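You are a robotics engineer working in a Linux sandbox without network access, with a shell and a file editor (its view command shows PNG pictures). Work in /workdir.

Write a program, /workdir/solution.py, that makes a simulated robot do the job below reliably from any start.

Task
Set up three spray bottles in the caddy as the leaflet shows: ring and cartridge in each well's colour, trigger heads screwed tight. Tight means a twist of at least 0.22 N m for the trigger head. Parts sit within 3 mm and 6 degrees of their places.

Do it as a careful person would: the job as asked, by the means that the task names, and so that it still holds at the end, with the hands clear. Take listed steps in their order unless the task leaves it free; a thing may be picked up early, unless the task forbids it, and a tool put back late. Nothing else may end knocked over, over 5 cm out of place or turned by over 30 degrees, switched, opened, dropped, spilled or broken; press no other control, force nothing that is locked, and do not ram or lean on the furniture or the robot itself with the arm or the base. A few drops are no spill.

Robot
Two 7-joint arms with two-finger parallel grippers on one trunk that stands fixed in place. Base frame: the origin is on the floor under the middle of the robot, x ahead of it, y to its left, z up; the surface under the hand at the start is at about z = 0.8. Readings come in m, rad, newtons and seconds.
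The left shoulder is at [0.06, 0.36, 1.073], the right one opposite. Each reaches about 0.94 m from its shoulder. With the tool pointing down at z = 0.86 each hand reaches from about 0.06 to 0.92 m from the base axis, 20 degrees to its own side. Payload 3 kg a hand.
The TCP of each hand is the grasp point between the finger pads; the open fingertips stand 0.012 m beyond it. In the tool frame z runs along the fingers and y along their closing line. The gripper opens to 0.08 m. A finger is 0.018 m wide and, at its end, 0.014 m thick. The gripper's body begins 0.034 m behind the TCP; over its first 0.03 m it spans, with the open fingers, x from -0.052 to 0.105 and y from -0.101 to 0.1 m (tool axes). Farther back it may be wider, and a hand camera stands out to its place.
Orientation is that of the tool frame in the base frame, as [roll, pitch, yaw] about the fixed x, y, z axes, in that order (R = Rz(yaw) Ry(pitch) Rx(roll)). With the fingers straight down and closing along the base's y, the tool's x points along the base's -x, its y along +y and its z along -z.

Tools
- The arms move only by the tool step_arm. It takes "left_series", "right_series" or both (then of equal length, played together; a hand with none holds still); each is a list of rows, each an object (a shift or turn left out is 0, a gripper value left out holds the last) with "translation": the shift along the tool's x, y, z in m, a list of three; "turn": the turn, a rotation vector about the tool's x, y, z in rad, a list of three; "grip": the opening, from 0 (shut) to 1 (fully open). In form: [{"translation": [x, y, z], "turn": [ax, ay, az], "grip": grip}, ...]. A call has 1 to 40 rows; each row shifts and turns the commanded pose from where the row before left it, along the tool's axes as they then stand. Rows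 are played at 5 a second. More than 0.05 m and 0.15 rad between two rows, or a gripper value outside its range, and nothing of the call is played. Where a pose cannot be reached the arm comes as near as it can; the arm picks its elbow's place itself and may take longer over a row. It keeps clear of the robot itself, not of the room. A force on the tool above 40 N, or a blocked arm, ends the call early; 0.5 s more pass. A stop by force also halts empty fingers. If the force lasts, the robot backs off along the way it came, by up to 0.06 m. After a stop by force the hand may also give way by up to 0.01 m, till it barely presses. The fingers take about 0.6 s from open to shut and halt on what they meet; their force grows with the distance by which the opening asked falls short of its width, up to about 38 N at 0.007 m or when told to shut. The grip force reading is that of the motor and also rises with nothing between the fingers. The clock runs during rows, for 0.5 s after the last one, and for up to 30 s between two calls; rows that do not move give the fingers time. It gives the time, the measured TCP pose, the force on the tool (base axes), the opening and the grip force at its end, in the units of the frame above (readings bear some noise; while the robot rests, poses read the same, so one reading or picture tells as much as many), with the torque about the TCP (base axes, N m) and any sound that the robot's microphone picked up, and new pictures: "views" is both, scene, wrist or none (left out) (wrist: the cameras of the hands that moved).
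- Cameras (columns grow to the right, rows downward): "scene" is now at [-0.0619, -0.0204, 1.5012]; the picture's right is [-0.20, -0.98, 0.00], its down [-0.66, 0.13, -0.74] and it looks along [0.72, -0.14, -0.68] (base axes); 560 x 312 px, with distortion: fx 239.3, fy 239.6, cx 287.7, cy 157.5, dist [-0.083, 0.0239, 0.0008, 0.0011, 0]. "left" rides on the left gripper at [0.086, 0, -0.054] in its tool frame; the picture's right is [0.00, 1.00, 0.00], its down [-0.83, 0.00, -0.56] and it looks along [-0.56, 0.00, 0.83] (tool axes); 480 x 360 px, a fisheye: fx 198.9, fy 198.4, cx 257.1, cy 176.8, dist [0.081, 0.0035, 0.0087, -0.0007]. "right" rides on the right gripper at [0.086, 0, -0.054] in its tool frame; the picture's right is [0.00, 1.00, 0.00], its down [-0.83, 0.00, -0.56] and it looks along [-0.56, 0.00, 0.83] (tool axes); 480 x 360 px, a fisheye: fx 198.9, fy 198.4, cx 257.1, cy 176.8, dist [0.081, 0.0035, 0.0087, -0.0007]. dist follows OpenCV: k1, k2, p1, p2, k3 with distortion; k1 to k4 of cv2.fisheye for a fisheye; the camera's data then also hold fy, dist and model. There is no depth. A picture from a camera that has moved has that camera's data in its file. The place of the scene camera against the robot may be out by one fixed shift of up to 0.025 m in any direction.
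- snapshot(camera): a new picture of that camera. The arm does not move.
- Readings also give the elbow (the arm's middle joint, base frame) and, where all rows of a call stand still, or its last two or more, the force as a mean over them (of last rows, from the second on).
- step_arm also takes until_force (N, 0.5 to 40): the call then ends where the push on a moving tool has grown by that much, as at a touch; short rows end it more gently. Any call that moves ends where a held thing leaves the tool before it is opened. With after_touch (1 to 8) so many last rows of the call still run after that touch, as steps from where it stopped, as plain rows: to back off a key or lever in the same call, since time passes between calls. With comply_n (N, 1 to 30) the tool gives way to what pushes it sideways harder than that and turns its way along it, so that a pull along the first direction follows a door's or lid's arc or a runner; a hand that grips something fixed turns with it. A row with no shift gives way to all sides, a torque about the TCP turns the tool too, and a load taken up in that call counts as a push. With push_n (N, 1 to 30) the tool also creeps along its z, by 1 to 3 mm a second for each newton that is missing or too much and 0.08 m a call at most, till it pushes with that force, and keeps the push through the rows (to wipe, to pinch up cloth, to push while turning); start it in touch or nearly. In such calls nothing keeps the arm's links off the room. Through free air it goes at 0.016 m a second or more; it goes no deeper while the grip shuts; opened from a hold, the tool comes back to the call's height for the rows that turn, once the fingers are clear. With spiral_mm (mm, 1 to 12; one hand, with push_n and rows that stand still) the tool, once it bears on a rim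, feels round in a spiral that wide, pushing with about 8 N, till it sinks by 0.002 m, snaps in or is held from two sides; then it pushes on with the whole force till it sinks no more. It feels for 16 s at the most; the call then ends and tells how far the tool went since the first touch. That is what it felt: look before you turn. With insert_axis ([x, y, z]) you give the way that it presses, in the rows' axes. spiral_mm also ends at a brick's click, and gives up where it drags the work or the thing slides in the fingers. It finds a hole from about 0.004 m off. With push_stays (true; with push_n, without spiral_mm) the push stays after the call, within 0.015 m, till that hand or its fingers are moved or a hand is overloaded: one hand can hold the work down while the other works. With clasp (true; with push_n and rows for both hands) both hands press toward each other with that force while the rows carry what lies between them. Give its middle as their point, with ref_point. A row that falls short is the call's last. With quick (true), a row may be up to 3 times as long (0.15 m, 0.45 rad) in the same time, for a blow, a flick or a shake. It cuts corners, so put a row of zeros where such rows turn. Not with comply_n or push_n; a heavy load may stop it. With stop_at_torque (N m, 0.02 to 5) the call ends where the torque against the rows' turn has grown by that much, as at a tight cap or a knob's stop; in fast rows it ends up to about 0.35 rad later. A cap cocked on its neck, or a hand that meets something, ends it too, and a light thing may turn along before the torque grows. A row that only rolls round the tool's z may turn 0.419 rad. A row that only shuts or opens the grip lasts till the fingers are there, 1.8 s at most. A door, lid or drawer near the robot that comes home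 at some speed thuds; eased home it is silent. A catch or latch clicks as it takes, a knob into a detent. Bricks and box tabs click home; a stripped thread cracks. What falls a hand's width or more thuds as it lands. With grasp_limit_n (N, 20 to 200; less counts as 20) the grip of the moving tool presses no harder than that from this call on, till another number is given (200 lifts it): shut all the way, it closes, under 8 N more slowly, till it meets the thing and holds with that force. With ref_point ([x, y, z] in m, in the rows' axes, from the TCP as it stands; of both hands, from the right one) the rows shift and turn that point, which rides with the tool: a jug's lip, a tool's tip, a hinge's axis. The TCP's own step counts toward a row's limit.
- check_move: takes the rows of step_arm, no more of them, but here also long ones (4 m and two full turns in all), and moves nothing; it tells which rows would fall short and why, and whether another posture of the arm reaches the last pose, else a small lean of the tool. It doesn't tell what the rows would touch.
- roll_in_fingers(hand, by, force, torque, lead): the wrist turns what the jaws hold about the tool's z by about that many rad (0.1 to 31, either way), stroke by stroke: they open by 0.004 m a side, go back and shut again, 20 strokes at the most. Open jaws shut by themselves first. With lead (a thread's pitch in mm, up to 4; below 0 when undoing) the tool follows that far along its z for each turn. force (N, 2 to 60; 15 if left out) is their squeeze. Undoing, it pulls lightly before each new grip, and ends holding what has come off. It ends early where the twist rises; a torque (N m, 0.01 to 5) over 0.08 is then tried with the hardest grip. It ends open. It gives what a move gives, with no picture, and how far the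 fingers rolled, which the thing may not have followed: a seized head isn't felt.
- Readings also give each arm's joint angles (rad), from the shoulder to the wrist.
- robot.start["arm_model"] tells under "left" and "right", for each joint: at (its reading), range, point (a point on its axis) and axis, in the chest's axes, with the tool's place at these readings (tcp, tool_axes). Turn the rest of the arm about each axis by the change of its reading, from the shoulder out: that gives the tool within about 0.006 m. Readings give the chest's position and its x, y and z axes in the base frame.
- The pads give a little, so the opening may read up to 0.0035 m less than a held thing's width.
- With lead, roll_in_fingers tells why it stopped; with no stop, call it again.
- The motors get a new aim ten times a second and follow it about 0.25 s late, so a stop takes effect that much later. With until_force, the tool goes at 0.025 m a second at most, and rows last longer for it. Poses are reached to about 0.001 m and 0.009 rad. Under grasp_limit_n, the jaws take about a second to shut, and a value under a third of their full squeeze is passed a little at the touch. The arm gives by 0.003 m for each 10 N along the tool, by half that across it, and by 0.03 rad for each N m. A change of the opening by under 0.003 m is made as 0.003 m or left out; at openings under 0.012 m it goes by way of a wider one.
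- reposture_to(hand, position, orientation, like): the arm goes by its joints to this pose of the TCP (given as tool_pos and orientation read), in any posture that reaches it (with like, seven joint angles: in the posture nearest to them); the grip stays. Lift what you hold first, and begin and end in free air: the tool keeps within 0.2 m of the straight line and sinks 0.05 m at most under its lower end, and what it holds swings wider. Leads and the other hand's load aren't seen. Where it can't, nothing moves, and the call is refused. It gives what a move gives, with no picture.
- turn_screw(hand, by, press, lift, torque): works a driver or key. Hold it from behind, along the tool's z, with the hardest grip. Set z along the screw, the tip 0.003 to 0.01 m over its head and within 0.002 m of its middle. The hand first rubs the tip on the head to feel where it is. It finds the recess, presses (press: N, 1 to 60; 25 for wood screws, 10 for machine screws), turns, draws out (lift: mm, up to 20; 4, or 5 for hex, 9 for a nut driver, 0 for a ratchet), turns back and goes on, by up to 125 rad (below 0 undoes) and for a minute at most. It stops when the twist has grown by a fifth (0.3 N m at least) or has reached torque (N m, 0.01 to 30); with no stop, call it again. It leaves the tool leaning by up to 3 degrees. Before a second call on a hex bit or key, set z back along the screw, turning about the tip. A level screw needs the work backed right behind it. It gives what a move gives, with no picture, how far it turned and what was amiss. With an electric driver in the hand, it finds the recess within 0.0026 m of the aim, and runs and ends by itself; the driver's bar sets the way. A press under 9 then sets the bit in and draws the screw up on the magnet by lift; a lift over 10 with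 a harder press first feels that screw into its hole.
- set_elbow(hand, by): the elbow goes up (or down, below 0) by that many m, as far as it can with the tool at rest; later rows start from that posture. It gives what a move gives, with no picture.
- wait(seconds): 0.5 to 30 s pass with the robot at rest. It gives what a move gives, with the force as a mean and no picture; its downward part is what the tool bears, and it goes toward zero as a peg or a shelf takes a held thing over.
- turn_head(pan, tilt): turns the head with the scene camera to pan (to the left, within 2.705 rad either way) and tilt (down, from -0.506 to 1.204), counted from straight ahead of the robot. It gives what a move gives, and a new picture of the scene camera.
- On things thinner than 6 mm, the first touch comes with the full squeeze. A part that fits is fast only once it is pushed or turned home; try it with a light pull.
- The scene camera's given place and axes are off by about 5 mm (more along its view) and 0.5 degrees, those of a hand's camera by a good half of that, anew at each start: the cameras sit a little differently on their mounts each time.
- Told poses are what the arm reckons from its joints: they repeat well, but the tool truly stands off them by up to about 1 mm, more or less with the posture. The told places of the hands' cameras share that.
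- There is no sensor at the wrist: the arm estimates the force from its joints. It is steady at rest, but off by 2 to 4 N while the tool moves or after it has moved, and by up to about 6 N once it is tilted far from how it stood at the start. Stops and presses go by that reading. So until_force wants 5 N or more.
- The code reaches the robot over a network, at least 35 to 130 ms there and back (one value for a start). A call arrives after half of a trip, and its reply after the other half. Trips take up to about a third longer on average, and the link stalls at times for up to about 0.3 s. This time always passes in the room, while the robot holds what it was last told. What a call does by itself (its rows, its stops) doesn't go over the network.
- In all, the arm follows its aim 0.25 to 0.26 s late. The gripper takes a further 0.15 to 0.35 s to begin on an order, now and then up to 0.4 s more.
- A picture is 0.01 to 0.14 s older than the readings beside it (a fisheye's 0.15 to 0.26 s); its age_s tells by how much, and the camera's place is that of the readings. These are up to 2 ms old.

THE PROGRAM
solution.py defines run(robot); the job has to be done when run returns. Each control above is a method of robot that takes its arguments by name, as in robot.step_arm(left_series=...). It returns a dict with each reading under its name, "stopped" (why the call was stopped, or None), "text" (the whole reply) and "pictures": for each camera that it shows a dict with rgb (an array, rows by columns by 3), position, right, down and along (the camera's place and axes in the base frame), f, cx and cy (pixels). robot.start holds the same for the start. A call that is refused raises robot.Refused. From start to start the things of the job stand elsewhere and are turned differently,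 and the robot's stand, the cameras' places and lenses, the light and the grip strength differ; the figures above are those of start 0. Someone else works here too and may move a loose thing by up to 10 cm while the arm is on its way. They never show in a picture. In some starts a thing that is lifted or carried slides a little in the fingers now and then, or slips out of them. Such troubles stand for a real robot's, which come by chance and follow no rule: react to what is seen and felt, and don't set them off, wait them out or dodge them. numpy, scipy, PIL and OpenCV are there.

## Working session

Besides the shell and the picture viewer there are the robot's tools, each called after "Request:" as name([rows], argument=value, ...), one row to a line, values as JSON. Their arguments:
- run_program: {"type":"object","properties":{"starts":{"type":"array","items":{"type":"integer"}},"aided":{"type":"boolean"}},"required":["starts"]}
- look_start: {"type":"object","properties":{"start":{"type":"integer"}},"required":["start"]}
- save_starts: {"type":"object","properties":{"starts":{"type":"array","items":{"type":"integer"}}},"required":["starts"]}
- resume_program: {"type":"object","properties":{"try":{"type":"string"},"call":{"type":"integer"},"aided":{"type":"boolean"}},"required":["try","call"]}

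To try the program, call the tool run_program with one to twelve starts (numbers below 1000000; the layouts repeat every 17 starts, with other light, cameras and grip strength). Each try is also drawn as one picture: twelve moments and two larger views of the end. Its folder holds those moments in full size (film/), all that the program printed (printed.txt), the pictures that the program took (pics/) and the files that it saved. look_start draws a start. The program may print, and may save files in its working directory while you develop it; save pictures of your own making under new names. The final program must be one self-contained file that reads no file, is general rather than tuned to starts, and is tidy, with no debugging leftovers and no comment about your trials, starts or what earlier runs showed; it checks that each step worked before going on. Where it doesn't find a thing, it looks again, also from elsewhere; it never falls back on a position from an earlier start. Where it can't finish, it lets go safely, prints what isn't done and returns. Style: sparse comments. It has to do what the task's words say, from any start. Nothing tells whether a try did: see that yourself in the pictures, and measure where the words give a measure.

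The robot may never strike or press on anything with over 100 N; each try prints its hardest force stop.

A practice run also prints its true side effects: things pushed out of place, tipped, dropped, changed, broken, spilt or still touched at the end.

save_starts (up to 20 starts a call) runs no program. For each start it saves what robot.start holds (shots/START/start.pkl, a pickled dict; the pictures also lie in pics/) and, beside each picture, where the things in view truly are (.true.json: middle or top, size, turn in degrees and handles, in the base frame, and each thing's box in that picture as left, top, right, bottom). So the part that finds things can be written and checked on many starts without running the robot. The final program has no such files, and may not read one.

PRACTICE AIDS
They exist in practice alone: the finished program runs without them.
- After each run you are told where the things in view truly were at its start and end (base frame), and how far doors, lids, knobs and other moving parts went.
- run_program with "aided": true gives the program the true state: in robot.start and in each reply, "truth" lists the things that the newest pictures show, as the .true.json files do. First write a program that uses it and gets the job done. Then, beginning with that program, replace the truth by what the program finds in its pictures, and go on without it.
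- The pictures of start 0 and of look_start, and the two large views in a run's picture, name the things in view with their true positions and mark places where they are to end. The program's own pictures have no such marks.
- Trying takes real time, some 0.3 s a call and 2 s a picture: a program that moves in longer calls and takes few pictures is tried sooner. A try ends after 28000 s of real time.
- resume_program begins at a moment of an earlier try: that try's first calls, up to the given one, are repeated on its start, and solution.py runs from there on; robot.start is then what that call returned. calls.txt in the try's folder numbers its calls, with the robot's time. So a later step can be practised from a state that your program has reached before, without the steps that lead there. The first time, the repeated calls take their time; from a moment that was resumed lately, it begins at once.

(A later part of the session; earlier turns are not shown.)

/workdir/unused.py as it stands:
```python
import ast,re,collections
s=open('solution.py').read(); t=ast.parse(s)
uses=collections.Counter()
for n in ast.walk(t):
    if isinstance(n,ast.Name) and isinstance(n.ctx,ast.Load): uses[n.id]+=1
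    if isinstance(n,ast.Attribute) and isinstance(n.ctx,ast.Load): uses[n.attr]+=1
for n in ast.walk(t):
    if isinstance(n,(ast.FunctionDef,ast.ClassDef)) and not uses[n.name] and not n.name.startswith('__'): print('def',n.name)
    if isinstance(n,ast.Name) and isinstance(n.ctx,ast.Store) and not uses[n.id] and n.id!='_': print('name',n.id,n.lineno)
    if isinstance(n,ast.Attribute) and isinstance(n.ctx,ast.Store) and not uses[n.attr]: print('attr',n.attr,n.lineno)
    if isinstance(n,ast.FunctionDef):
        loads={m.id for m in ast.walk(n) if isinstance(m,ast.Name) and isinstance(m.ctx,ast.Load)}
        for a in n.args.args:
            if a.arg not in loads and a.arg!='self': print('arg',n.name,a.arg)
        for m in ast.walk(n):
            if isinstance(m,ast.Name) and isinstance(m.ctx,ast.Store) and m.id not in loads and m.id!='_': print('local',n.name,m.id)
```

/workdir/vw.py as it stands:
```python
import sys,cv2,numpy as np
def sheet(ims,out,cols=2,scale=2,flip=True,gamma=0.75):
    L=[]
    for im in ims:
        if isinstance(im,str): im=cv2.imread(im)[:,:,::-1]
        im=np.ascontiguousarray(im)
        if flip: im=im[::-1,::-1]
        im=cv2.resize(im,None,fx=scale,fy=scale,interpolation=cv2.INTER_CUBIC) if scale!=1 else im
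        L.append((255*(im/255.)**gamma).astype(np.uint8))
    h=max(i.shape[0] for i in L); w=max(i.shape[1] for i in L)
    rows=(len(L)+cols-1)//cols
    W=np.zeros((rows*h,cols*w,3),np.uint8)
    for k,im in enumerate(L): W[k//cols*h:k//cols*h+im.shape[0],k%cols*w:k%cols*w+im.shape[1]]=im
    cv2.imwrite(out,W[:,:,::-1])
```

```bash
cd /workdir; cat t84.out; ps aux | grep python | head; tail -30 mock.py; cat build.sh; wc -l src/*.py; nproc
```

```text
agent     7322  0.0  0.0   4320  2608 ?        S    18:18   0:00 grep python
def st(self,d):
    try: _st(self,d)
    except Trouble: raise
    except Exception: print(traceback.format_exc()[-500:]); raise
J.step=st
Rig.look=lambda self,arm:None
_en=J.enter
def en(self,*a):
    global support; old=support; import dev; dev.support=lambda *a,**k:1
    try: return _en(self,*a)
    finally: dev.support=old
J.enter=en; Rig.look=lambda self,arm:type('V',(),dict(tool=self.tool(arm)))
ROUTES=[]
_go=J.go
def go(self,arm,T,q):
    if self.load(arm) is not None: ROUTES.append((self.plan.body.kind,self.plan.goal.kind,arm,__import__("copy").copy(self.scene.world()),self.rig.joints(arm),q,self.rig.width(arm),self.sweep(arm),self.load(arm)))
    if self.load(arm) is not None: w=ROUTES[-1][3]; w.bodies=[b.at(b.T.copy()) for b in w.bodies]
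    _go(self,arm,T,q)
J.go=go
warnings.simplefilter('ignore')
if __name__=='__main__':
  for s in map(int,sys.argv[1:]):
    arms,sc=scene(s); r=Mock(pickle.load(open(f'shots/{s}/start.pkl','rb'))); j=r.job=J(r); j.given=sc; j.o=''; j.tc=0; t=time.time()
    import io,contextlib; f=io.StringIO()
    with contextlib.redirect_stdout(f):
        try: j.run()
        except Exception: print(traceback.format_exc()[-700:])
    pickle.dump([(*r[:3],(r[3].bodies[0].T,[(b.name,b.T.copy()) for b in r[3].bodies[1:]]),*r[4:]) for r in ROUTES],open(f'lay/routes{s}.pkl','wb')); ROUTES.clear()
    L=f.getvalue().strip().split('\n'); L=list(dict.fromkeys(L))
    print(f'== {s} calls {r.n} short {r.short*1000:.1f} {r.bad or ""} {time.time()-t:.0f}s ({j.tc:.0f})',j.o,'|'.join(L).replace('All three bottles are set up.','OK'),flush=True)
cd /workdir; cat src/*.py > solution.py; [ "$1" = final ] || cat hook.py >> solution.py; python -m py_compile solution.py
   294 src/a_geom.py
   206 src/b_vision.py
   288 src/c_search.py
   181 src/d_arm.py
   436 src/e_plan.py
    97 src/f_rig.py
   109 src/g_scene.py
   243 src/h_eyes.py
   478 src/i_job.py
  2332 total
2
```

```bash
cd /workdir; diff -r src_053 src
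```

```text
diff -r src_053/a_geom.py src/a_geom.py
44a45,48
> def spun(poses, count):
>     return (np.array(poses)[:, None] @ turn(Z, np.arange(count) * 2 * np.pi / count)).reshape(-1, 4, 4)
> 
> 
254c258,260
< SHAPES["caddy"].solids = [Piece(block(x, y, (0, 39.2)), "white") for x, y in (
---
> HANDLES = [Piece(block((-27, 27), (145 * end, 179 * end), (29, 40.5)), "dark") for end in (-1, 1)]
> SHAPES["caddy"].skin = np.vstack([SHAPES["caddy"].skin] + [handle.skin(5 * MM) for handle in HANDLES])
> SHAPES["caddy"].solids = HANDLES + [Piece(block(x, y, (0, 39.2)), "white") for x, y in (
diff -r src_053/c_search.py src/c_search.py
163a164,169
> def likely_spins(head, views, others):
>     """The turns of a head about its tube that the views bear out best."""
>     views = nearest_views(head, views)
>     return sorted(spun([head.T], 24), key=lambda T: -support(head.at(T), views, others, 2))[:3]
> 
> 
165a172,174
>     def merit(guess):
>         return guess.score - 0.02 * max(COUNTER - 3 * MM - guess.skin[:, 2].min(), 0) / MM
> 
169c178
<             if other.score > body.score + 0.01:
---
>             if merit(other) > merit(body) + 0.01:
173c182
<         attempt(body.T @ turn(Z, DEG * np.array([180, 150, 210])))
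---
>         attempt([body.T @ turn(Z, np.pi), *likely_spins(body, views, others)])
diff -r src_053/e_plan.py src/e_plan.py
162,165d161
< def spun(poses, count):
<     return (np.array(poses)[:, None] @ turn(Z, np.arange(count) * 2 * np.pi / count)).reshape(-1, 4, 4)
< 
< 
diff -r src_053/h_eyes.py src/h_eyes.py
187,190c187,188
<         guesses = [Body("head", T) for T in spun([place], 36)]
<         near = nearest_views(guesses[0], views)
<         guesses.sort(key=lambda guess: -support(guess, near, others, 2))
<         for guess in guesses[:3]:
---
>         guesses = [Body("head", T) for T in likely_spins(Body("head", place), views, others)]
>         for guess in guesses:
193c191,192
<         return [head] if head.score > 0.4 and standing(head) and apart(head.T, place)[0] < 25 * MM else []
---
>         shown = head.score > 0.4 and in_view(head, nearest_views(head, views), others) > 1.5
>         return [head] if shown and standing(head) and apart(head.T, place)[0] < 25 * MM else []
```

```bash
cd /workdir; ls shots | sort -n | tr '\n' ' '; echo; (timeout 570 python mock.py 0 1 2 3 4 5 6 7 8 9 10 11 12 13 14 15 16 > mock.out 2>&1); cut -c1-260 mock.out; cat t84.out
```

```text
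0 1 2 3 4 5 6 7 8 9 10 11 12 13 14 15 16 
== 0 calls 326 short 0.0  41s (32)  hH(100,-56)>m(104,-328)rR59 c28g4.1; hH(28,-314)>pPr c17g4.0; hH(102,-116)>wr c14; hH(-138,-140)>m(-145,-251)rR4 c21; hH(-69,-265)>pPr c17g4.0; hH(102,-116)>wr c16; hH(152,223)>m(-204,328)lR4 c25g4.8; hH(-128,314)>pPr c20g3.
== 1 calls 300 short 0.0  41s (29)  hH(92,-32)>m(43,-225)rR4 c19g2.5; bB(-10,413)>wl c13g2.4; hH(-23,-263)>pPr c4g4.1; hH(-152,-109)>m(-123,-214)r c8; hH(-57,-253)>pPr c4g4.2; hH(36,262)>m(-123,-214)r c8; hH(-57,-253)>pPr c4g4.2; OK
== 2 calls 283 short 10.5 {'st step take head'} 42s (28)  hH(152,-34)>m(22,-205)rR4 c16g3.3; hH(-43,-243)>pPr c4g4.1; hH(-67,-395)>pPr c8; hH(116,-163)>m(-93,-186)rR12 c9g4.9; hH(-43,-246)>pPr c4g4.1; OK
== 3 calls 309 short 0.1  56s (43)  bR(170,-14)>m(-109,-250)rR44 c9g3.5; hH(-162,105)>m(-93,-186)rR4 c10; hH(-43,-246)>pPr c4g4.0; hH(144,-191)>m(85,-328)r c13; hH(9,-314)>pPr c4g4.0; hH(100,235)>m(-84,-251)r c13; hH(-8,-265)>pPr c4g4.0; OK
== 4 calls 334 short 0.0  75s (60)  hH(156,4)>m(-124,-194)rR12 c40g0.5; bB(154,189)>m(-110,249)lR27 c3g3.8; hH(-58,-233)>pPr c17g4.0; hH(102,-116)>wr c14; hH(-4,371)>m(10,293)lR4 c23g4.8; hH(-64,280)>pPr c18g3.7; hH(102,-116)>wr c16; hH(-114,-14)>m(151,-286)rR
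== 5 calls 302 short 0.0  41s (34)  rR(103,-59)>m(69,-190)rR7 c9; hH(-107,106)>pPr c8g2.6; hH(-136,-154)>m(-94,-186)rR4 c8; hH(-45,-246)>pPr c4g3.9; hH(76,28)>m(26,-183)rR4 c13g2.5; hH(0,-255)>pPr c4g3.9; OK
== 6 calls 298 short 0.0  44s (37)  hH(161,-83)>m(26,-146)r c11g2.5; hH(75,-206)>pPr c3g3.9; hH(-150,-64)>m(-31,-253)r c12g2.5; hH(44,-240)>pPr c4g3.9; hH(38,76)>m(202,-205)rR59 c14g4.6; hH(135,-243)>pPr c3g3.9; OK
```

```bash
cd /workdir; cat t84.out; cut -c1-400 mock.out | tail -5; ps aux | grep -E "t84|mock" | grep -v grep
```

```text
529 65 [((0.67), [0.573, -0.044, 0.839], [-1.0, 0.0, 0.0], (0.32))] []
634 72 [((0.7), [0.573, -0.044, 0.839], [-1.0, 0.0, 0.0], (0.32))] []
650 80 [((0.67), [0.572, -0.044, 0.84], [-1.0, 0.0, 0.0], (0.32))] []
690 77 [((0.73), [0.572, -0.045, 0.839], [-1.0, 0.0, 0.0], (0.32))] []
759 54 [((0.63), [0.572, -0.043, 0.843], [-1.0, 0.1, 0.2], (0.32))] []
778 61 [] [(0.27), (0.26)]
797 61 [] [(0.27), (0.26)]
836 78 [((0.72), [0.572, -0.045, 0.839], [-1.0, 0.0, 0.0], (0.32))] []
995 70 [((0.72), [0.572, -0.045, 0.84], [-1.0, 0.0, 0.0], (0.33))] []
724 3 [((0.72), [0.573, -0.049, 0.84], [-1.0, 0.0, 0.0], (0.34))] []
== 2 calls 283 short 10.5 {'st step take head'} 42s (28)  hH(152,-34)>m(22,-205)rR4 c16g3.3; hH(-43,-243)>pPr c4g4.1; hH(-67,-395)>pPr c8; hH(116,-163)>m(-93,-186)rR12 c9g4.9; hH(-43,-246)>pPr c4g4.1; OK
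== 3 calls 309 short 0.1  56s (43)  bR(170,-14)>m(-109,-250)rR44 c9g3.5; hH(-162,105)>m(-93,-186)rR4 c10; hH(-43,-246)>pPr c4g4.0; hH(144,-191)>m(85,-328)r c13; hH(9,-314)>pPr c4g4.0; hH(100,235)>m(-84,-251)r c13; hH(-8,-265)>pPr c4g4.0; OK
== 4 calls 334 short 0.0  75s (60)  hH(156,4)>m(-124,-194)rR12 c40g0.5; bB(154,189)>m(-110,249)lR27 c3g3.8; hH(-58,-233)>pPr c17g4.0; hH(102,-116)>wr c14; hH(-4,371)>m(10,293)lR4 c23g4.8; hH(-64,280)>pPr c18g3.7; hH(102,-116)>wr c16; hH(-114,-14)>m(151,-286)rR59 c26g3.3; hH(75,-299)>pPr c17g4.1; hH(102,-116)>wr c16; OK
== 5 calls 302 short 0.0  41s (34)  rR(103,-59)>m(69,-190)rR7 c9; hH(-107,106)>pPr c8g2.6; hH(-136,-154)>m(-94,-186)rR4 c8; hH(-45,-246)>pPr c4g3.9; hH(76,28)>m(26,-183)rR4 c13g2.5; hH(0,-255)>pPr c4g3.9; OK
== 6 calls 298 short 0.0  44s (37)  hH(161,-83)>m(26,-146)r c11g2.5; hH(75,-206)>pPr c3g3.9; hH(-150,-64)>m(-31,-253)r c12g2.5; hH(44,-240)>pPr c4g3.9; hH(38,76)>m(202,-205)rR59 c14g4.6; hH(135,-243)>pPr c3g3.9; OK
```

```bash
cd /workdir; (timeout 560 python mock.py 7 8 9 10 11 > mock1.out 2>&1 &) ; timeout 560 python mock.py 12 13 14 15 16 > mock2.out 2>&1; sleep 20; cat mock.out mock1.out mock2.out | awk '{print substr($0,1,70) " ... " substr($0,length($0)-60)}'; python unused.py; awk 'length>120' src/*.py | head
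```

```text
== 0 calls 326 short 0.0  41s (32)  hH(100,-56)>m(104,-328)rR59 c28g4. ... R4 c25g4.8; hH(-128,314)>pPr c20g3.9; hH(102,-116)>wr c19; OK
== 1 calls 300 short 0.0  41s (29)  hH(92,-32)>m(43,-225)rR4 c19g2.5;  ... 4.2; hH(36,262)>m(-123,-214)r c8; hH(-57,-253)>pPr c4g4.2; OK
== 2 calls 283 short 10.5 {'st step take head'} 42s (28)  hH(152,-34)> ... 116,-163)>m(-93,-186)rR12 c9g4.9; hH(-43,-246)>pPr c4g4.1; OK
== 3 calls 309 short 0.1  56s (43)  bR(170,-14)>m(-109,-250)rR44 c9g3. ... 4.0; hH(100,235)>m(-84,-251)r c13; hH(-8,-265)>pPr c4g4.0; OK
== 4 calls 334 short 0.0  75s (60)  hH(156,4)>m(-124,-194)rR12 c40g0.5 ... R59 c26g3.3; hH(75,-299)>pPr c17g4.1; hH(102,-116)>wr c16; OK
== 5 calls 302 short 0.0  41s (34)  rR(103,-59)>m(69,-190)rR7 c9; hH(- ... 9; hH(76,28)>m(26,-183)rR4 c13g2.5; hH(0,-255)>pPr c4g3.9; OK
== 6 calls 298 short 0.0  44s (37)  hH(161,-83)>m(26,-146)r c11g2.5; h ... H(38,76)>m(202,-205)rR59 c14g4.6; hH(135,-243)>pPr c3g3.9; OK
== 12 calls 302 short 0.0  47s (38)  hH(-150,101)>m(-26,-212)r c8g2.5; ... 1; hH(-141,-141)>m(64,-131)rR4 c8; hH(90,-204)>pPr c4g4.0; OK
== 13 calls 299 short 0.2  43s (35)  hH(99,70)>m(202,-225)rR59 c15g2.7 ...  hH(79,-113)>m(-24,-211)r c14g2.5; hH(51,-225)>pPr c4g4.1; OK
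== 14 calls 291 short 0.1  48s (37)  bB(-117,448)>m(-109,210)lR27 c6g4 ...  hH(39,65)>m(-25,-212)rR4 c13g4.6; hH(50,-225)>pPr c4g3.9; OK
== 15 calls 283 short 0.0  51s (37)  hH(146,-23)>m(-93,-209)rR4 c17g2. ... hH(148,-122)>m(-94,-186)rR12 c10; hH(-44,-246)>pPr c4g3.9; OK
== 16 calls 284 short 0.0  62s (55)  hH(0,-240)>m(145,-183)rR4 c7; hH( ... hH(-27,256)>m(179,-169)r c10g4.3; hH(129,-228)>pPr c3g3.9; OK
```

```bash
cd /workdir; sleep 30; cat mock1.out | cut -c1-500; ps aux | grep mock | grep -v grep; sed -n 1,60p mock.py
```

```text
agent     7520  0.0  0.0   7696  3172 ?        S    18:35   0:00 timeout 560 python mock.py 7 8 9 10 11
from pl import *
import warnings,traceback
class Mock:
    class Refused(Exception): pass
    def __init__(s,start):
        s.start=start; s.now={k:v for k,v in start.items() if k not in('pictures',)}; s.A={k:Arm(k,start) for k in('left','right')}; s.n=0; s.short=0; s.bad=set()
    def set(s,h,q):
        T=s.A[h].forward(q[None])[0][0]; s.now[h+'_joint angles']=q; s.now[h+'_tool_pos']=T[:3,3]; s.now[h+'_orientation']=Rotation.from_matrix(T[:3,:3]).as_euler('xyz')
    def out(s,stop=None): s.n+=1; return dict(s.now,stopped=stop)
    def reposture_to(s,hand,position,orientation,like): s.set(hand,np.array(like)); return s.out()
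    def wait(s,seconds): return s.out()
    def step_arm(s,**k):
        h='left' if 'left_series' in k else 'right'; a=s.A[h]; q=np.array(s.now[h+'_joint angles']); T=a.forward(q[None])[0][0]
        for i,r in enumerate(k[h+'_series']):
            t,w=np.array(r.get('translation',[0,0,0.])),np.array(r.get('turn',[0,0,0.]))
            assert np.linalg.norm(t)<=.05 and np.linalg.norm(w)<=(.419 if not w[:2].any() and not t.any() else .15),r
            T=T@twist(np.r_[t,w])
            if 'grip' in r: assert 0<=r['grip']<=1; s.now[h+'_gripper_width']=r['grip']*.08 or s.job.plan.width-.0015
            if t.any(): q,e=a.inverse(T[None],q[None],5,0); q=q[0]; s.short=max(s.short,e[0]); e[0]>.002 and s.bad.add(' '.join(f.name for f in traceback.extract_stack()[-6:-3])+' '+s.job.plan.body.name)
            else: q=q+np.eye(7)[6]*w[2]
        s.set(h,q); return s.out('torque' if 'stop_at_torque' in k and abs(k[h+'_series'][0]['turn'][2])<.06 else None)
class J(Job):
    def survey(self):
        for arm in self.arms: self.park(arm)
        self.scene=self.given; self.scene.zones=[]; self.views_all_over()
    def sighted(self,body,*a):
        b=body.at(body.T); b.score=1; return b
    def sits(self,*a): return True
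    def seen_grip(self,*a): return self.grip
    def aim(self,*a): pass
    def anchored(self,plan,view): return plan.place
    def follow_caddy(self,*a): pass
    def tighten(self,arm): return True
    def review(self,around=None): self.views_all_over() if around is None else self.views_around(around)
    def choose(self):
        t=time.time(); p=super().choose(); self.tc+=time.time()-t; T,P=p.pick@p.hold,p.place@p.shut
        rel=lambda x:'(%d,%d)'%tuple((x-self.scene.board.T[:3,3])[:2]*1000)
        if p.goal.kind!='well' or p.cost>12: self.o+=f' {p.body.name[0]}{p.body.kind[0].upper()}{rel(p.body.centre)}>{p.goal.kind[0]}{rel(p.place[:3,3]) if p.goal.kind=="mat" else "" if p.goal.kind=="well" else "PN"[bool((p.place-self.scene.board.T)[0,3]<.05)]}{p.arm.side[0]}{"R%d"%(p.width*1000) if p.rough else ""} c{p.cost:.0f}'+(f'g{g*1000:.1f};' if not standing(p.body) and (g:=p.least_gap(self.scene.world(p.body)))<.0049 else ';')
        return p
_st=J.step
def st(self,d):
    try: _st(self,d)
    except Trouble: raise
    except Exception: print(traceback.format_exc()[-500:]); raise
J.step=st
Rig.look=lambda self,arm:None
_en=J.enter
def en(self,*a):
    global support; old=support; import dev; dev.support=lambda *a,**k:1
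    try: return _en(self,*a)
    finally: dev.support=old
J.enter=en; Rig.look=lambda self,arm:type('V',(),dict(tool=self.tool(arm)))
ROUTES=[]
_go=J.go
def go(self,arm,T,q):
    if self.load(arm) is not None: ROUTES.append((self.plan.body.kind,self.plan.goal.kind,arm,__import__("copy").copy(self.scene.world()),self.rig.joints(arm),q,self.rig.width(arm),self.sweep(arm),self.load(arm)))
    if self.load(arm) is not None: w=ROUTES[-1][3]; w.bodies=[b.at(b.T.copy()) for b in w.bodies]
    _go(self,arm,T,q)
J.go=go
warnings.simplefilter('ignore')
```

```bash
cd /workdir; cat src/i_job.py
```

```text
# ---------------------------------------------------------------- the job

IN_HAND = np.array([0.4 * MM, 0.15 * MM, 3 * MM, 0.1 * DEG, 0.3 * DEG, 0.15 * DEG])
SWUNG = np.array([0.01 * MM, 0.01 * MM, 0.01 * MM, 1 * DEG, 1 * DEG, 1 * DEG])
COLLAR_ON = 24 * MM  # above its seat; from there on the thread may catch, and a head would lift its bottle
EASY = 24
TIGHT = 0.42
PATIENCE = 10  # troubles in a row, with no part set up between them


def sighted_tube(view, grip):
    """The tube of a held head, swung about the grip till its end lies where the view shows it."""
    guesses, across = [], unit(np.cross(Y, grip[:3, 2]))
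    for ahead, aside in itertools.product((0, -1.5, 1.5), (0, -1, 1)):
        guess = Body("tube", view.tool @ turn(Y, ahead * DEG) @ turn(across, aside * DEG) @ grip)
        fit([guess], [view], SWUNG, FINE, frame=view.tool)
        guess.score = support(guess, [view]) - 0.02 * abs(ahead) - 0.02 * abs(aside)
        guesses.append(guess)
    return max(guesses, key=lambda guess: guess.score)


class Job(Scout):
    def __init__(self, robot):
        super().__init__(robot)
        self.focus = None  # where to look again after trouble
        self.clear = set()  # parts that the bottles will not shut in
        self.tried = []  # places at which the part in the hand was to be put down

    def progress(self):
        wells = self.scene.wells if self.scene else []
        return sum(len(well.parts) - well.unsure for well in wells) if wells else -1

    def run(self):
        troubles, best, doubt = 0, -1, False
        while troubles < PATIENCE and (doubt or self.progress() < len(NAMES)):
            try:
                self.step(doubt)
                doubt = False
            except Exception as trouble:
                print(f"Trying again: {trouble}.")
                troubles, doubt = troubles + 1, True
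            if not doubt and self.progress() > best:
                troubles, best, self.scene.give = 0, self.progress(), 0.0
        self.finish()

    def step(self, doubt):
        if self.progress() < 0:
            self.survey()
        elif doubt:
            self.recover()
        elif self.held():
            self.deliver()
        elif unsure := [well for well in self.scene.wells if well.unsure]:
            self.make_fast(unsure[0])
        else:
            self.take(self.choose())

    def recover(self):
        if self.held() and self.plan.body in self.scene.seated():
            self.release()
        elif self.held() and not self.holding():
            self.grip, self.focus = None, self.rig.tool(self.plan.arm)[:3, 3]
        for arm in [arm for arm in self.arms if self.rig.tool(arm)[2, 3] < MAT + 0.22]:
            if not any(self.withdraw(arm) for _ in range(2)) and self.load(arm) is not None:
                self.focus = self.rig.tool(arm)[:3, 3]
                self.let_go()
        if self.held():
            if self.plan.goal.kind == "well":
                self.follow_caddy(self.plan.arm)
            return
        point, self.focus = self.focus, None
        if point is not None:
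            self.review(point)
        if point is None or self.scene.missing():
            self.review()

    def finish(self):
        for step in (self.put_away, self.let_go, lambda: self.park(self.arms[0]), lambda: self.park(self.arms[1])):
            try:
                step()
            except Exception as trouble:
                print(f"While finishing: {trouble}.")
        if self.progress() < 0:
            print("Not done: the caddy was not found, so nothing is set up.")
            return
        undone = [f"{kind} of the {well.colour} well" for kind in PARTS for well in self.scene.wells
                  if kind not in well.parts or well.unsure and kind == well.top.kind]
        print(f"Not done: {', '.join(undone)}." if undone else "All three bottles are set up.")

    def put_away(self):
        if self.held() and self.plan.body in self.scene.seated():
            self.release()
        elif self.held() and self.holding():
            self.replan(onward=False)
            self.put_down()

    def let_go(self):
        """Sets a part that is still in the hand down on whatever is under it."""
        if self.held() and self.holding():
            arm, T = self.plan.arm, self.rig.tool(self.plan.arm)
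            self.rig.slide(arm, [shift(Z, MAT - T[2, 3]) @ T], until_force=7)
            self.rig.grip(arm, self.plan.opening)
            self.grip = None
            self.withdraw(arm)

    # Choosing the next move

    def choose(self):
        scene, kind = self.scene, self.scene.stage()
        self.focus = None
        plan = self.best_move(list(filter(scene.over_wells, scene.loose)))
        if not plan and kind == "bottle":
            shut_in = [body for body in scene.loose if body.kind != kind and not self.stays_in_reach(body)]
            plan = first(map(self.aside, shut_in)) or first(map(self.unblock, shut_in))
        bodies = [body for body in scene.loose if body.kind == kind]
        plan = plan or self.best_move(list(filter(standing, bodies)) or bodies)
        if not plan:
            scene.give = min(scene.give + 10 * MM * bool(bodies), 30 * MM)
            raise Trouble(f"no {kind} is in reach" if bodies else f"a {kind} is missing")
        return plan

    def best_move(self, bodies):
        """Takes one of the bodies to its place if that is easy, else aside, else frees one."""
        plan = cheapest(self.direct(body, self.scene.world(body)) for body in bodies if body.kind == self.scene.stage())
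        if not plan or plan.cost > EASY:
            plan = cheapest([plan] + [self.aside(body) for body in bodies if not standing(body)])
        return plan or first(map(self.unblock, bodies))

    def direct(self, body, world):
        goals = self.scene.goal_for(self.arms, world, body).variants()
        return cheapest(plan_move(self.arms, world, body, goal) for goal in goals)

    def graspable(self, body, world):
        holds = rough_holds(self.arms, world, body, False)
        return any(reach(arm, world, body.T[None], holds, holds.cost)[0].min(initial=np.inf) < 7 for arm in self.arms)

    def stays_in_reach(self, body):
        if body not in self.clear and not body.moves:
            later = self.scene.later(body)
            plan = self.direct(body, later)
            if not (plan and plan.cost < EASY or self.graspable(body, later)):
                return False
        self.clear.add(body)
        return True

    def aside(self, body, avoid=()):
        """A plan that moves the body to a better place on the mat."""
        def roughly(rest=None):
            holds = rough_holds(self.arms, world, body, rest=rest)
            return first(plan_move(self.arms, world, body, variant, holds) for variant in goal.variants())

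        world, goal = self.scene.world(body), body.moves < 3 and self.scene.layby_for(self.arms, body, avoid)
        if not goal:
            return None
        plan = plan_move(self.arms, world, body, goal)
        if not plan or plan.cost > goal.cost.min() + 9:
            plan = cheapest([plan, roughly()])
        plan = plan or first(map(roughly, goal.turned_from(body.T)))
        if plan:
            plan.cost += 6 * body.moves
        return plan

    def unblock(self, body):
        """A plan that moves away a neighbour which keeps the hand from the body."""
        others = sorted((other for other in self.scene.loose if other is not body and not standing(other)),
                        key=lambda other: np.linalg.norm(other.centre - body.centre))
        around = body.centre + MM * lathe((50, 0), (100, 0), sides=16)
        for count in range(1, min(len(others), 3) + 1):
            if self.graspable(body, self.scene.world(body, *others[:count])):
                return first(self.aside(other, [around]) for other in others[count - 1::-1])
        return None

    # Taking a part

    def holding(self):
        if self.rig.now["stopped"]:
            self.rig.pause(1.0)
        return self.rig.width(self.plan.arm) > 1 * MM

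    def dip(self, T):
        """How far below the mat the load could hang with the tool at the pose."""
        return MAT - carry(T, self.sweep(self.plan.arm))[:, 2].min()

    def take(self, plan):
        self.grasp(plan)
        self.scene.loose.remove(plan.body)
        if not standing(plan.body):
            self.rise(plan.arm)
            T = self.rig.tool(plan.arm)
            if (short := self.dip(T) + 15 * MM) > 0:
                self.rig.slide(plan.arm, [shift(Z, short) @ T], 5 * MM, until_force=10)
            return
        T = shift(Z, LIFT) @ self.rig.tool(plan.arm)
        for _ in range(2):
            self.rig.slide(plan.arm, [T], until_force=12)
            if not self.holding():
                raise Trouble("the head slipped back into its stand")
            if apart(self.rig.tool(plan.arm), T)[0] < 6 * MM:
                return
        raise Trouble("the head does not come out of its stand")

    def grasp(self, plan):
        rig, arm, body = self.rig, plan.arm, plan.body
        self.plan, self.focus, self.tried, body.T = plan, body.centre, [], plan.pick
        body.failed.append(body.T @ plan.hold)
        way, gap = way_out(arm, self.scene.world(body), body.T @ plan.hold, plan.opening, part=body.skin)
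        step, force = (2.5 * MM, 7) if gap < 5 * MM else (5 * MM, 10)
        self.travel(arm, way[-1], plan.q_pick)
        rig.grip(arm, plan.opening)
        self.aim(body, rig.look(arm), plan.rough)
        way = inv(plan.pick) @ [*way[-2::-1], plan.pick @ plan.hold]
        if apart(way[0], plan.hold)[0] > 45 * MM:
            if rig.slide(arm, body.T @ way[:1], step, until_force=force):
                raise Trouble(f"something is in the way above the {body.name}")
            self.aim(body, rig.look(arm), plan.rough)
        T = body.T @ plan.hold
        if rig.slide(arm, body.T @ way, step, until_force=force) and apart(rig.tool(arm), T)[0] > 2.5 * MM:
            raise Trouble(f"the hand met something on its way to the {body.name}")
        short = (inv(rig.tool(arm)) @ T)[:3, 3] * (1, 0, 1)
        rig.shut(arm)
        misfit = abs(rig.width(arm) - plan.width + 1.5 * MM)
        if misfit > min(6 * MM, 0.6 * plan.width) or apart(rig.tool(arm), T)[0] > 5 * MM:
            rig.grip(arm, plan.opening)
            raise Trouble(f"the fingers missed the {body.name}")
        self.grip, body.failed = pose(short) @ inv(plan.shut), []

    def aim(self, body, view, rough):
        """Corrects the pose of the part that the hand is about to take; a rough hold has little room for that."""
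        if in_view(body, [view], [self.scene.board] + self.scene.bodies(body)) < 0.3:
            return
        slack = FLAT * (1, 1, 1, 1, 1, 1 if SPINS[body.kind] <= 4 or lean(body.T) > 10 * DEG else 0.001)
        T = self.track(body, [view], slack, 0.75 if standing(body) else 1)
        moved = np.inf if T is None else np.linalg.norm(body.at(T).centre - body.centre)
        if moved > (4 if rough else 12) * MM or apart(T, body.T)[1] > 8 * DEG:
            raise Trouble(f"the {body.name} is no longer where it was")
        body.T = shift(unit(body.at(T).centre - body.centre), max(moved - 1.5 * MM, 0)) @ body.T if rough else T

    def withdraw(self, arm):
        """Gets the hand, with what it holds, out into the open; tells whether nothing stopped it."""
        way, gap = way_out(arm, self.scene.world(), self.rig.tool(arm), self.rig.width(arm), self.load(arm))
        return not self.rig.slide(arm, way, 2.5 * MM if gap < 2 * MM else 5 * MM, until_force=10)

    def rise(self, arm):
        if not self.withdraw(arm) or self.held() and not self.holding():
            raise Trouble(f"the {arm.side} hand was stopped or lost its part on the way up")

    # Putting it down

    def replan(self, onward):
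        """Plans anew where to put the part in the hand: on to its goal, else somewhere safe."""
        scene, old, body = self.scene, self.plan, self.plan.body
        world, hold = scene.world(), inv(self.grip)[None]
        holds = Holds(hold, hold, np.array([old.width]), np.array([old.opening]), np.zeros(1), old.rough)
        goals = [scene.goal_for(self.arms, world, body)] if onward else []
        avoid = [carry(T, body.shape.skin) for T in self.tried]
        goals.append(scene.post_goal(self.arms, world) if standing(body) else scene.layby_for(self.arms, body, avoid))
        for variants in (goal.variants() for goal in goals if goal):
            goal, cost, q = min(((goal, *reach(old.arm, world, goal.poses, holds, goal.cost[:, None], goal.hover))
                                 for goal in variants), key=lambda option: option[1].min())
            if np.isfinite(cost.min()):
                old.goal, old.place, old.q_place = goal, goal.poses[cost.argmin()], q[cost.argmin(), 0]
                return
        old.goal, old.place, old.q_place = Goal("mat", [body.T], SAG[body.kind] + 10 * MM), body.T, old.q_pick

    def deliver(self):
        if self.tried:
            self.replan(onward=len(self.tried) < 4 and not self.plan.rough and self.plan.goal.kind != "mat")
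        self.put_down()

    def put_down(self):
        rig, scene, plan = self.rig, self.scene, self.plan
        self.tried.append(plan.place)
        arm, body, goal = plan.arm, plan.body, plan.goal
        self.focus = carry(plan.place, body.shape.centre)
        if goal.kind == "mat":
            goal.mouth = max(goal.mouth, self.dip(plan.place @ inv(self.grip)))
        self.travel(arm, goal.hover @ plan.place @ inv(self.grip), plan.q_place)
        home = self.lower(plan)
        if goal.kind == "well":
            well = scene.well_at(plan.place)
            body.T, well.turn_left = plan.place if body.kind == "head" else well.seat(body.kind), THREAD_TURN
            well.put(body, not home or body.kind == "head")
            if body.kind == "head" and lean(self.grip) > 176 * DEG:
                self.screw(well)
            home = not well.unsure
        else:
            body.T, body.moves = shift(Z, -goal.drop) @ plan.place, body.moves + (goal.kind == "mat")
            scene.loose.append(body)
        self.release()
        if home:
            self.confirm(body, goal.kind == "well", rig.look(arm))

    def release(self):
        self.grip = None
        self.rig.play(self.plan.arm, [{"grip": float(self.plan.opening / Rig.SPAN)}, {}])
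        self.rise(self.plan.arm)

    def confirm(self, body, seated, view):
        T = self.track(body, [view], SEATED if seated and body.kind != "head" else FLAT, 0.75)
        body.T = body.T if T is None else T
        if not self.sits(body, [view]) if seated else T is None:
            raise Trouble(f"the {body.name} is not where it was put")

    def make_fast(self, well):
        """Screws the well's head tight, or presses its top part down, which frees one that hangs cocked."""
        body, rig = well.top, self.rig
        self.focus = body.centre
        plan = plan_move(self.arms, self.scene.world(*well.parts.values()), body, Goal("well", alike_poses(body), 0),
                         FASTENINGS[body.kind])
        if not plan:
            raise Trouble(f"the {body.name} in the {well.colour} well is out of reach")
        if body.kind == "head":
            self.grasp(plan)
            self.screw(well)
            self.release()
        else:
            T = plan.pick @ plan.hold
            self.travel(plan.arm, shift(Z, HOVER) @ T, plan.q_pick)
            rig.grip(plan.arm, plan.opening)
            rig.slide(plan.arm, [shift(Z, 40 * MM) @ T, T], (5 * MM, 2 * MM), until_force=10)
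            well.unsure = apart(rig.tool(plan.arm), T)[0] > 3 * MM
            self.rise(plan.arm)
        if well.unsure:
            raise Trouble(f"the {body.name} does not go down to its seat")
        self.confirm(body, True, rig.look(plan.arm))

    def seen_grip(self, view, by_tube=False):
        """The held part's pose in the tool frame as the view shows it, or None; it may have slid and swung."""
        plan, head = self.plan, self.plan.body.kind == "head"
        downs = [np.arctan2(-T[2, 0], -T[2, 2]) for T in (view.tool, plan.pick @ plan.hold)]
        downs = downs[:1 + (abs(downs[0] - downs[1]) > 30 * DEG)]
        swings = range(-28, 29, 7) if head else (-12, -6, 0, 6, 12) if len(downs) > 1 else [0]
        guesses, slides = [], (0, 5, 10, 15, -5, -10) if head else (0, 5, 10)
        for slide, down, swing in itertools.product(slides, downs, swings):
            frame = view.tool @ turn(Y, down)
            guess = Body("held head" if head else plan.body.name,
                         frame @ shift(Z, slide * MM) @ turn(Y, swing * DEG - down) @ self.grip)
            fit([guess], [view], IN_HAND * ((2.5, 1, 1, 1, 10, 1) if head else 1), (6, 4, 2.5, 1.5), frame=frame)
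            if not any(within(guess.T, other.T, 1 * MM, 0.5 * DEG) for other in guesses):
                distance, angle = apart(inv(view.tool) @ guess.T @ inv(self.grip), pose())
                doubt = 0.005 * distance / MM + 0.004 * angle / DEG + 0.14 * (slide < 0)
                guess.score = support(guess, [view], within=1.5) - doubt
                guesses.append(guess)
        guesses = [guess for guess in sorted(guesses, key=lambda guess: -guess.score)[:4] if guess.score > 0.38]
        for guess in guesses if by_tube else ():
            tube = sighted_tube(view, inv(view.tool) @ guess.T)
            guess.T, guess.score = tube.T if tube.score > 0.45 else guess.T, guess.score + 0.5 * tube.score
        return inv(view.tool) @ max(guesses, key=lambda guess: guess.score).T if guesses else None

    def check_grip(self, view, planned):
        """Corrects the grip. A head that was taken lying is not fit to go on once it has swung."""
        body = self.plan.body
        seen, by_collar = self.seen_grip(view, body.kind == "head"), body.kind == "head" and not standing(body)
        self.grip = self.grip if seen is None else seen
        if seen is None and by_collar or apart(self.grip, planned)[1] > 8 * DEG:
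            self.plan.rough |= by_collar
            raise Trouble(f"the {body.name} has swung in the fingers")

    def anchored(self, plan, view):
        """The place of the plan, corrected by where the view shows what takes the part."""
        scene = self.scene
        if plan.goal.kind == "mat":
            return plan.place
        if apart(scene.well_at(plan.place).seat(plan.body.kind), plan.place)[0] > 40 * MM:
            post = self.sighted(Body("post", pose(np.r_[plan.place[:2, 3], MAT])), [view], SEATED, scene.board)
            return pose(np.r_[post.T[:2, 3], plan.place[2, 3]], plan.place[:3, :3]) if post.score > 0.5 else plan.place
        blind = in_view(scene.caddy, [view], scene.seated()) < 0.15
        T = scene.caddy.T if blind else self.track(scene.caddy, [view], FLAT * 0.2)
        if T is None:
            raise Trouble("the caddy is no longer where it was")
        place = T @ inv(scene.caddy.T) @ plan.place
        scene.move_caddy(T)
        well = scene.well_at(place)
        if not well.top:
            return place
        seen = self.sighted(well.top, [view], SEATED)
        if seen.score > 0.35:
            change = shift((seen.centre - well.top.centre) * (1, 1, 0), 1)
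            place = change @ place
            for part in well.parts.values():
                part.T = change @ part.T
        return place

    def lower(self, plan):
        """Lowers the part into its place and tells whether it got all the way; after a miss it tries a little off."""
        rig, arm, goal, body, planned = self.rig, plan.arm, plan.goal, plan.body, self.grip
        for missed, off in enumerate((0, 0, 2, -2)):
            view = rig.look(arm)
            if not self.holding():
                raise Trouble(f"the {body.name} slipped out of the fingers")
            if goal.kind != "mat" and (body.kind == "head" or missed and body.shape.opaque):
                self.check_grip(view, planned)
            plan.place = self.anchored(plan, view)
            T = plan.place @ inv(self.grip)
            self.enter(plan, T, shift(unit(np.cross(T[:3, 1], Z)), off * MM))
            left = (rig.tool(arm) - T)[2, 3]
            if goal.kind == "mat" and left < goal.mouth + 5 * MM or body.kind == "head" and left < COLLAR_ON:
                return True
            if body.kind != "head" and left < goal.mouth - 4 * MM:
                return left < 4 * MM
            clear = shift(Z, max(goal.mouth - left, 0) + 12 * MM) @ rig.tool(arm)
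            rig.slide(arm, [clear, goal.hover @ T], 15 * MM)
        raise Trouble(f"the {body.name} does not go into its place")

    def enter(self, plan, T, off):
        """Feels its way down to the pose, slowly through the mouth."""
        def descend(heights, steps, force, aside=pose()):
            poses = aside @ shift(Z, MM * np.array(heights)) @ T
            return not rig.slide(arm, poses, MM * np.array(steps), until_force=force)

        def straight():
            view = rig.look(arm)
            if support(Body("held head", view.tool @ self.grip), [view], within=1.5) > 0.45:
                return True
            seen = self.seen_grip(view)
            return standing(plan.body) if seen is None else within(seen, self.grip, np.inf, 6 * DEG)

        rig, arm, head = self.rig, plan.arm, plan.body.kind == "head"
        mouth, slip = plan.goal.mouth / MM, 5 if head else SAG[plan.body.kind] / MM
        if plan.goal.kind == "mat":
            if not descend((mouth, -2), (5, 3), 7) and (rig.tool(arm) - T)[2, 3] > 8 * MM:
                descend([-2], 3, 7)
        elif (descend((mouth + 25, mouth + slip), 5, 10, off) and descend([mouth - 6 - 4 * head], 1 + slip / 10, 7, off)
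              and (not head or descend([mouth - 30], 3, 9) and straight())):
            descend((20, -0.5), (5, 2.5), 11)
            if head and 4 * MM < (rig.tool(arm) - T)[2, 3] < COLLAR_ON:
                rig.play(arm, [{}] * 3, push_n=10, spiral_mm=3, insert_axis=(-T[2, :3]).tolist())

    # Screwing a head on

    def regrip(self, arm, height):
        """Lets go of the head, turns the hand back by half a turn above it, and takes it again at the height."""
        now = self.rig.tool(arm)[2, 3]
        rows = [{"grip": 0.5}, {}, {}] + [{"translation": [0, 0, (now - height - 34 * MM) / 2]}] * 2 + [{}]
        rows += [{"turn": [0, 0, -np.pi / 8]}] * 8 + [{}] + [{"translation": [0, 0, 34 * MM / 3]}] * 3 + [{}]
        if self.rig.play(arm, rows):
            raise Trouble("the hand met something while turning back over the head")
        self.rig.shut(arm)
        self.grip = turn(Z, np.pi) @ self.grip

    def twist(self, arm, angle, step, **options):
        """Turns the head clockwise under a light push; tells how far it went and whether it was stopped."""
        joint, R, count = self.rig.joints(arm)[6], self.rig.tool(arm)[:3, :3], int(angle / step) + 1
        stopped = self.rig.play(arm, [{"turn": [0, 0, angle / count]}] * count, push_n=10, **options)
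        about = self.rig.joints(arm)[6] - joint
        return about + wrap(heading(R.T @ self.rig.tool(arm)[:3, 0]) - about), stopped

    def tighten(self, arm):
        """Turns on in small steps while the twist grows; tells whether it got tight."""
        for step in range(6):
            self.rig.play(arm, [{"turn": [0, 0, 1.7 * DEG]}, {}, {}], push_n=10)
            torque = self.rig.read(arm, "torque")[2]
            if torque > TIGHT or torque < 0.1 * step:
                return torque > TIGHT
        return False

    def screw(self, well):
        """Screws the head in the hand tight, quickly for as long as it is known to have some way to go."""
        rig, arm = self.rig, self.plan.arm
        seat, end = well.seat("head")[2, 3] + CROWN, min(well.turn_left, 0) - THREAD_TURN
        while well.turn_left > end and self.holding():
            room, quick = arm.high[6] - 0.13 - rig.joints(arm)[6], well.turn_left - 38 * DEG
            if room < (0.15 if quick > 0.1 else 0.8):
                self.regrip(arm, seat + THREAD_TRAVEL * max(well.turn_left / THREAD_TURN, 0))
                continue
            angle, step = (min(room, quick), 0.2) if quick > 0.1 else (min(room - 0.3, 1.5), 0.05)
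            gone, stopped = self.twist(arm, angle, step, stop_at_torque=0.3)
            well.turn_left -= max(gone, 0.05)
            if stopped and self.tighten(arm):
                well.top.T, well.unsure = well.seat("head"), False
                return
        raise Trouble("the head does not get tight")


def run(robot):
    Job(robot).run()
```

```bash
cd /workdir; cat mock1.out | cut -c1-700; pkill -f "mock.py 7 8"; cat dev.py | head -30; cat pl.py | head -40
```

```text
import pickle,glob,os,time,sys
import numpy as np, cv2
np.set_printoptions(suppress=True,linewidth=200,precision=4)
for f in sorted(glob.glob('/workdir/src/*.py')): exec(compile(open(f).read(),f,'exec'))
from vw import sheet
SEAT0=pose((.0862,0,-.0542),Rotation.from_matrix(np.c_[[0,1,0],[-.829,0,-.559],[-.559,0,.829]]).as_matrix())@turn(X,-.2*DEG)
def load(run,widths=None,mounts=None):
    if isinstance(run,int): run=os.path.basename((glob.glob(f'/workdir/runs/018_start{run}')+glob.glob(f'/workdir/runs/019_start{run}'))[0])
    S=pickle.load(open(f'/workdir/runs/{run}/shots.pkl','rb'))
    M=mounts or {'left':np.zeros(6),'right':np.zeros(6)}
    V=[]
    for i,s in enumerate(S):
        v=View(s,pose(*s['tool']),0.08 if widths is None else widths[i],SEAT0,M[s['hand']]); v.raw=s['rgb']; v.tag=s['tag']; v.truth=s['truth']; v.hand=s['hand']; V.append(v)
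    th={(t['name'],tuple(t['centre'])):t for s in S for t in (s['truth'] or [])}
    return V,M,list(th.values())
def draw(v,bodies,k=3,crop=None,others=(),found=False,gamma=0.75):
    im=cv2.resize((255*np.clip(v.rgb/1.3,0,1)**gamma).astype(np.uint8),None,fx=k,fy=k,interpolation=cv2.INTER_CUBIC)
    for b in bodies:
        e=Edges(b,v,2,[o for o in list(bodies)+list(others) if o is not b])
        if not e.count: continue
        for p,n,m,t in zip(e.uv,e.normal,e.miss,e.trust):
            cv2.circle(im,tuple(np.round(((p+.5)*k-.5)*4).astype(int)),3,(255,255,0) if t*np.exp(-(m/.9)**2)>.4 else (255,0,255),-1,shift=2)
    if crop is not None:
        c,r=crop; c=v.project(np.array(c)); im=cv2.getRectSubPix(im,(int(2*r*k),int(2*r*k)),tuple(map(float,c*k)))
    return im
def undump(d):
    def B(x):
        b = Body(x[0], x[1]); b.moves = x[2]; return b
    fixed = [B(x) for x in d["fixed"]]; sc = Scene(B(d["board"]), fixed[0]); sc.fixed, sc.zones = fixed, d["zones"]
    sc.loose = [B(x) for x in d["loose"]]
from dims import *
def scene(s):
    st=pickle.load(open(f'shots/{s}/start.pkl','rb')); arms=[Arm(k,st) for k in ('right','left')]
    A=[Body(*x) for x in pickle.load(open(f'lay/{s}.pkl','rb'))]
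    sc=Scene(A[0],A[1]); sc.fixed.append(A[2]); sc.loose=A[3:]; sc.wells=[Well(A[1],p,c) for p,c in zip(WELLS,('red','blue','green'))]
    return arms,sc
def at(sc,x,y): return min(sc.loose,key=lambda b:np.linalg.norm((b.centre-sc.board.T[:3,3])[:2]*1000-(x,y)))
def why(arms,w,poses,holds,n=6,rise=0):
    T=(poses[:,None]@holds.T[None]).reshape(-1,4,4); op=np.tile(holds.opening,len(poses)); k=T[:,2,2]<.2; T=T[k]; op=op[k]
    f,z=w.room_gaps(T,op); g=hand_gaps(w.points,T,op,HOVER); g0=hand_gaps(w.points,T,op)
    for i in np.argsort(-np.minimum(np.where(f>.001,1,f),np.minimum(z,g)))[:n]:
        o=''
        for a in arms:
            q,s=a.solve(T[i:i+1]); o+=f' {a.side[0]} {s[0]:.1f} arm {w.arm_gaps(a,q)[0]*1000:.0f} hov {a.inverse(T[i:i+1]@pose(-HOVER*Z),q,6)[1][0]*1000:.1f}'
        print(f'floor {f[i]*1000:.1f} zone {z[i]*1000:.0f} gap {g[i]*1000:.1f} ({g0[i]*1000:.1f}) z {np.round(T[i,:3,2],2)} x {np.round(T[i,:3,0],2)}',o)
def top(sc,T=None,opening=.045,k=1.0,box=(-210,260,-260,260)):
    im=np.full((int((box[1]-box[0])*k),int((box[3]-box[2])*k),3),235,np.uint8); B=sc.board.T[:3,3]
    def poly(P,col,fill=True):
        P=(P-B)*1000; h=cv2.convexHull((np.c_[box[3]-P[:,1],box[1]-P[:,0]]*k*8).astype(np.int32))
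        cv2.fillConvexPoly(im,h,col,cv2.LINE_AA,3) if fill else cv2.polylines(im,[h],True,col,1,cv2.LINE_AA,3)
    col=dict(red=(220,40,40),green=(30,160,60),blue=(40,80,230),white=(255,255,255),grey=(150,150,150),dark=(70,70,70),glass=(170,200,210))
    for b in [sc.board]+sc.bodies():
        for p in b.shape.pieces: poly(carry(b.T,p.corners),(190,190,170) if b.name=='caddy' else (0,0,0) if b.name=='board' and p.tone=='grey' else col[p.tone])
    if T is not None:
        for bx in HAND: poly(carry(T,block(*bx)),(255,140,0),False)
        for sg in (1,-1): poly(carry(T,(block(*FINGER[0])+Y*opening/2)*(1,sg,1)),(255,0,255),False)
    return im
```

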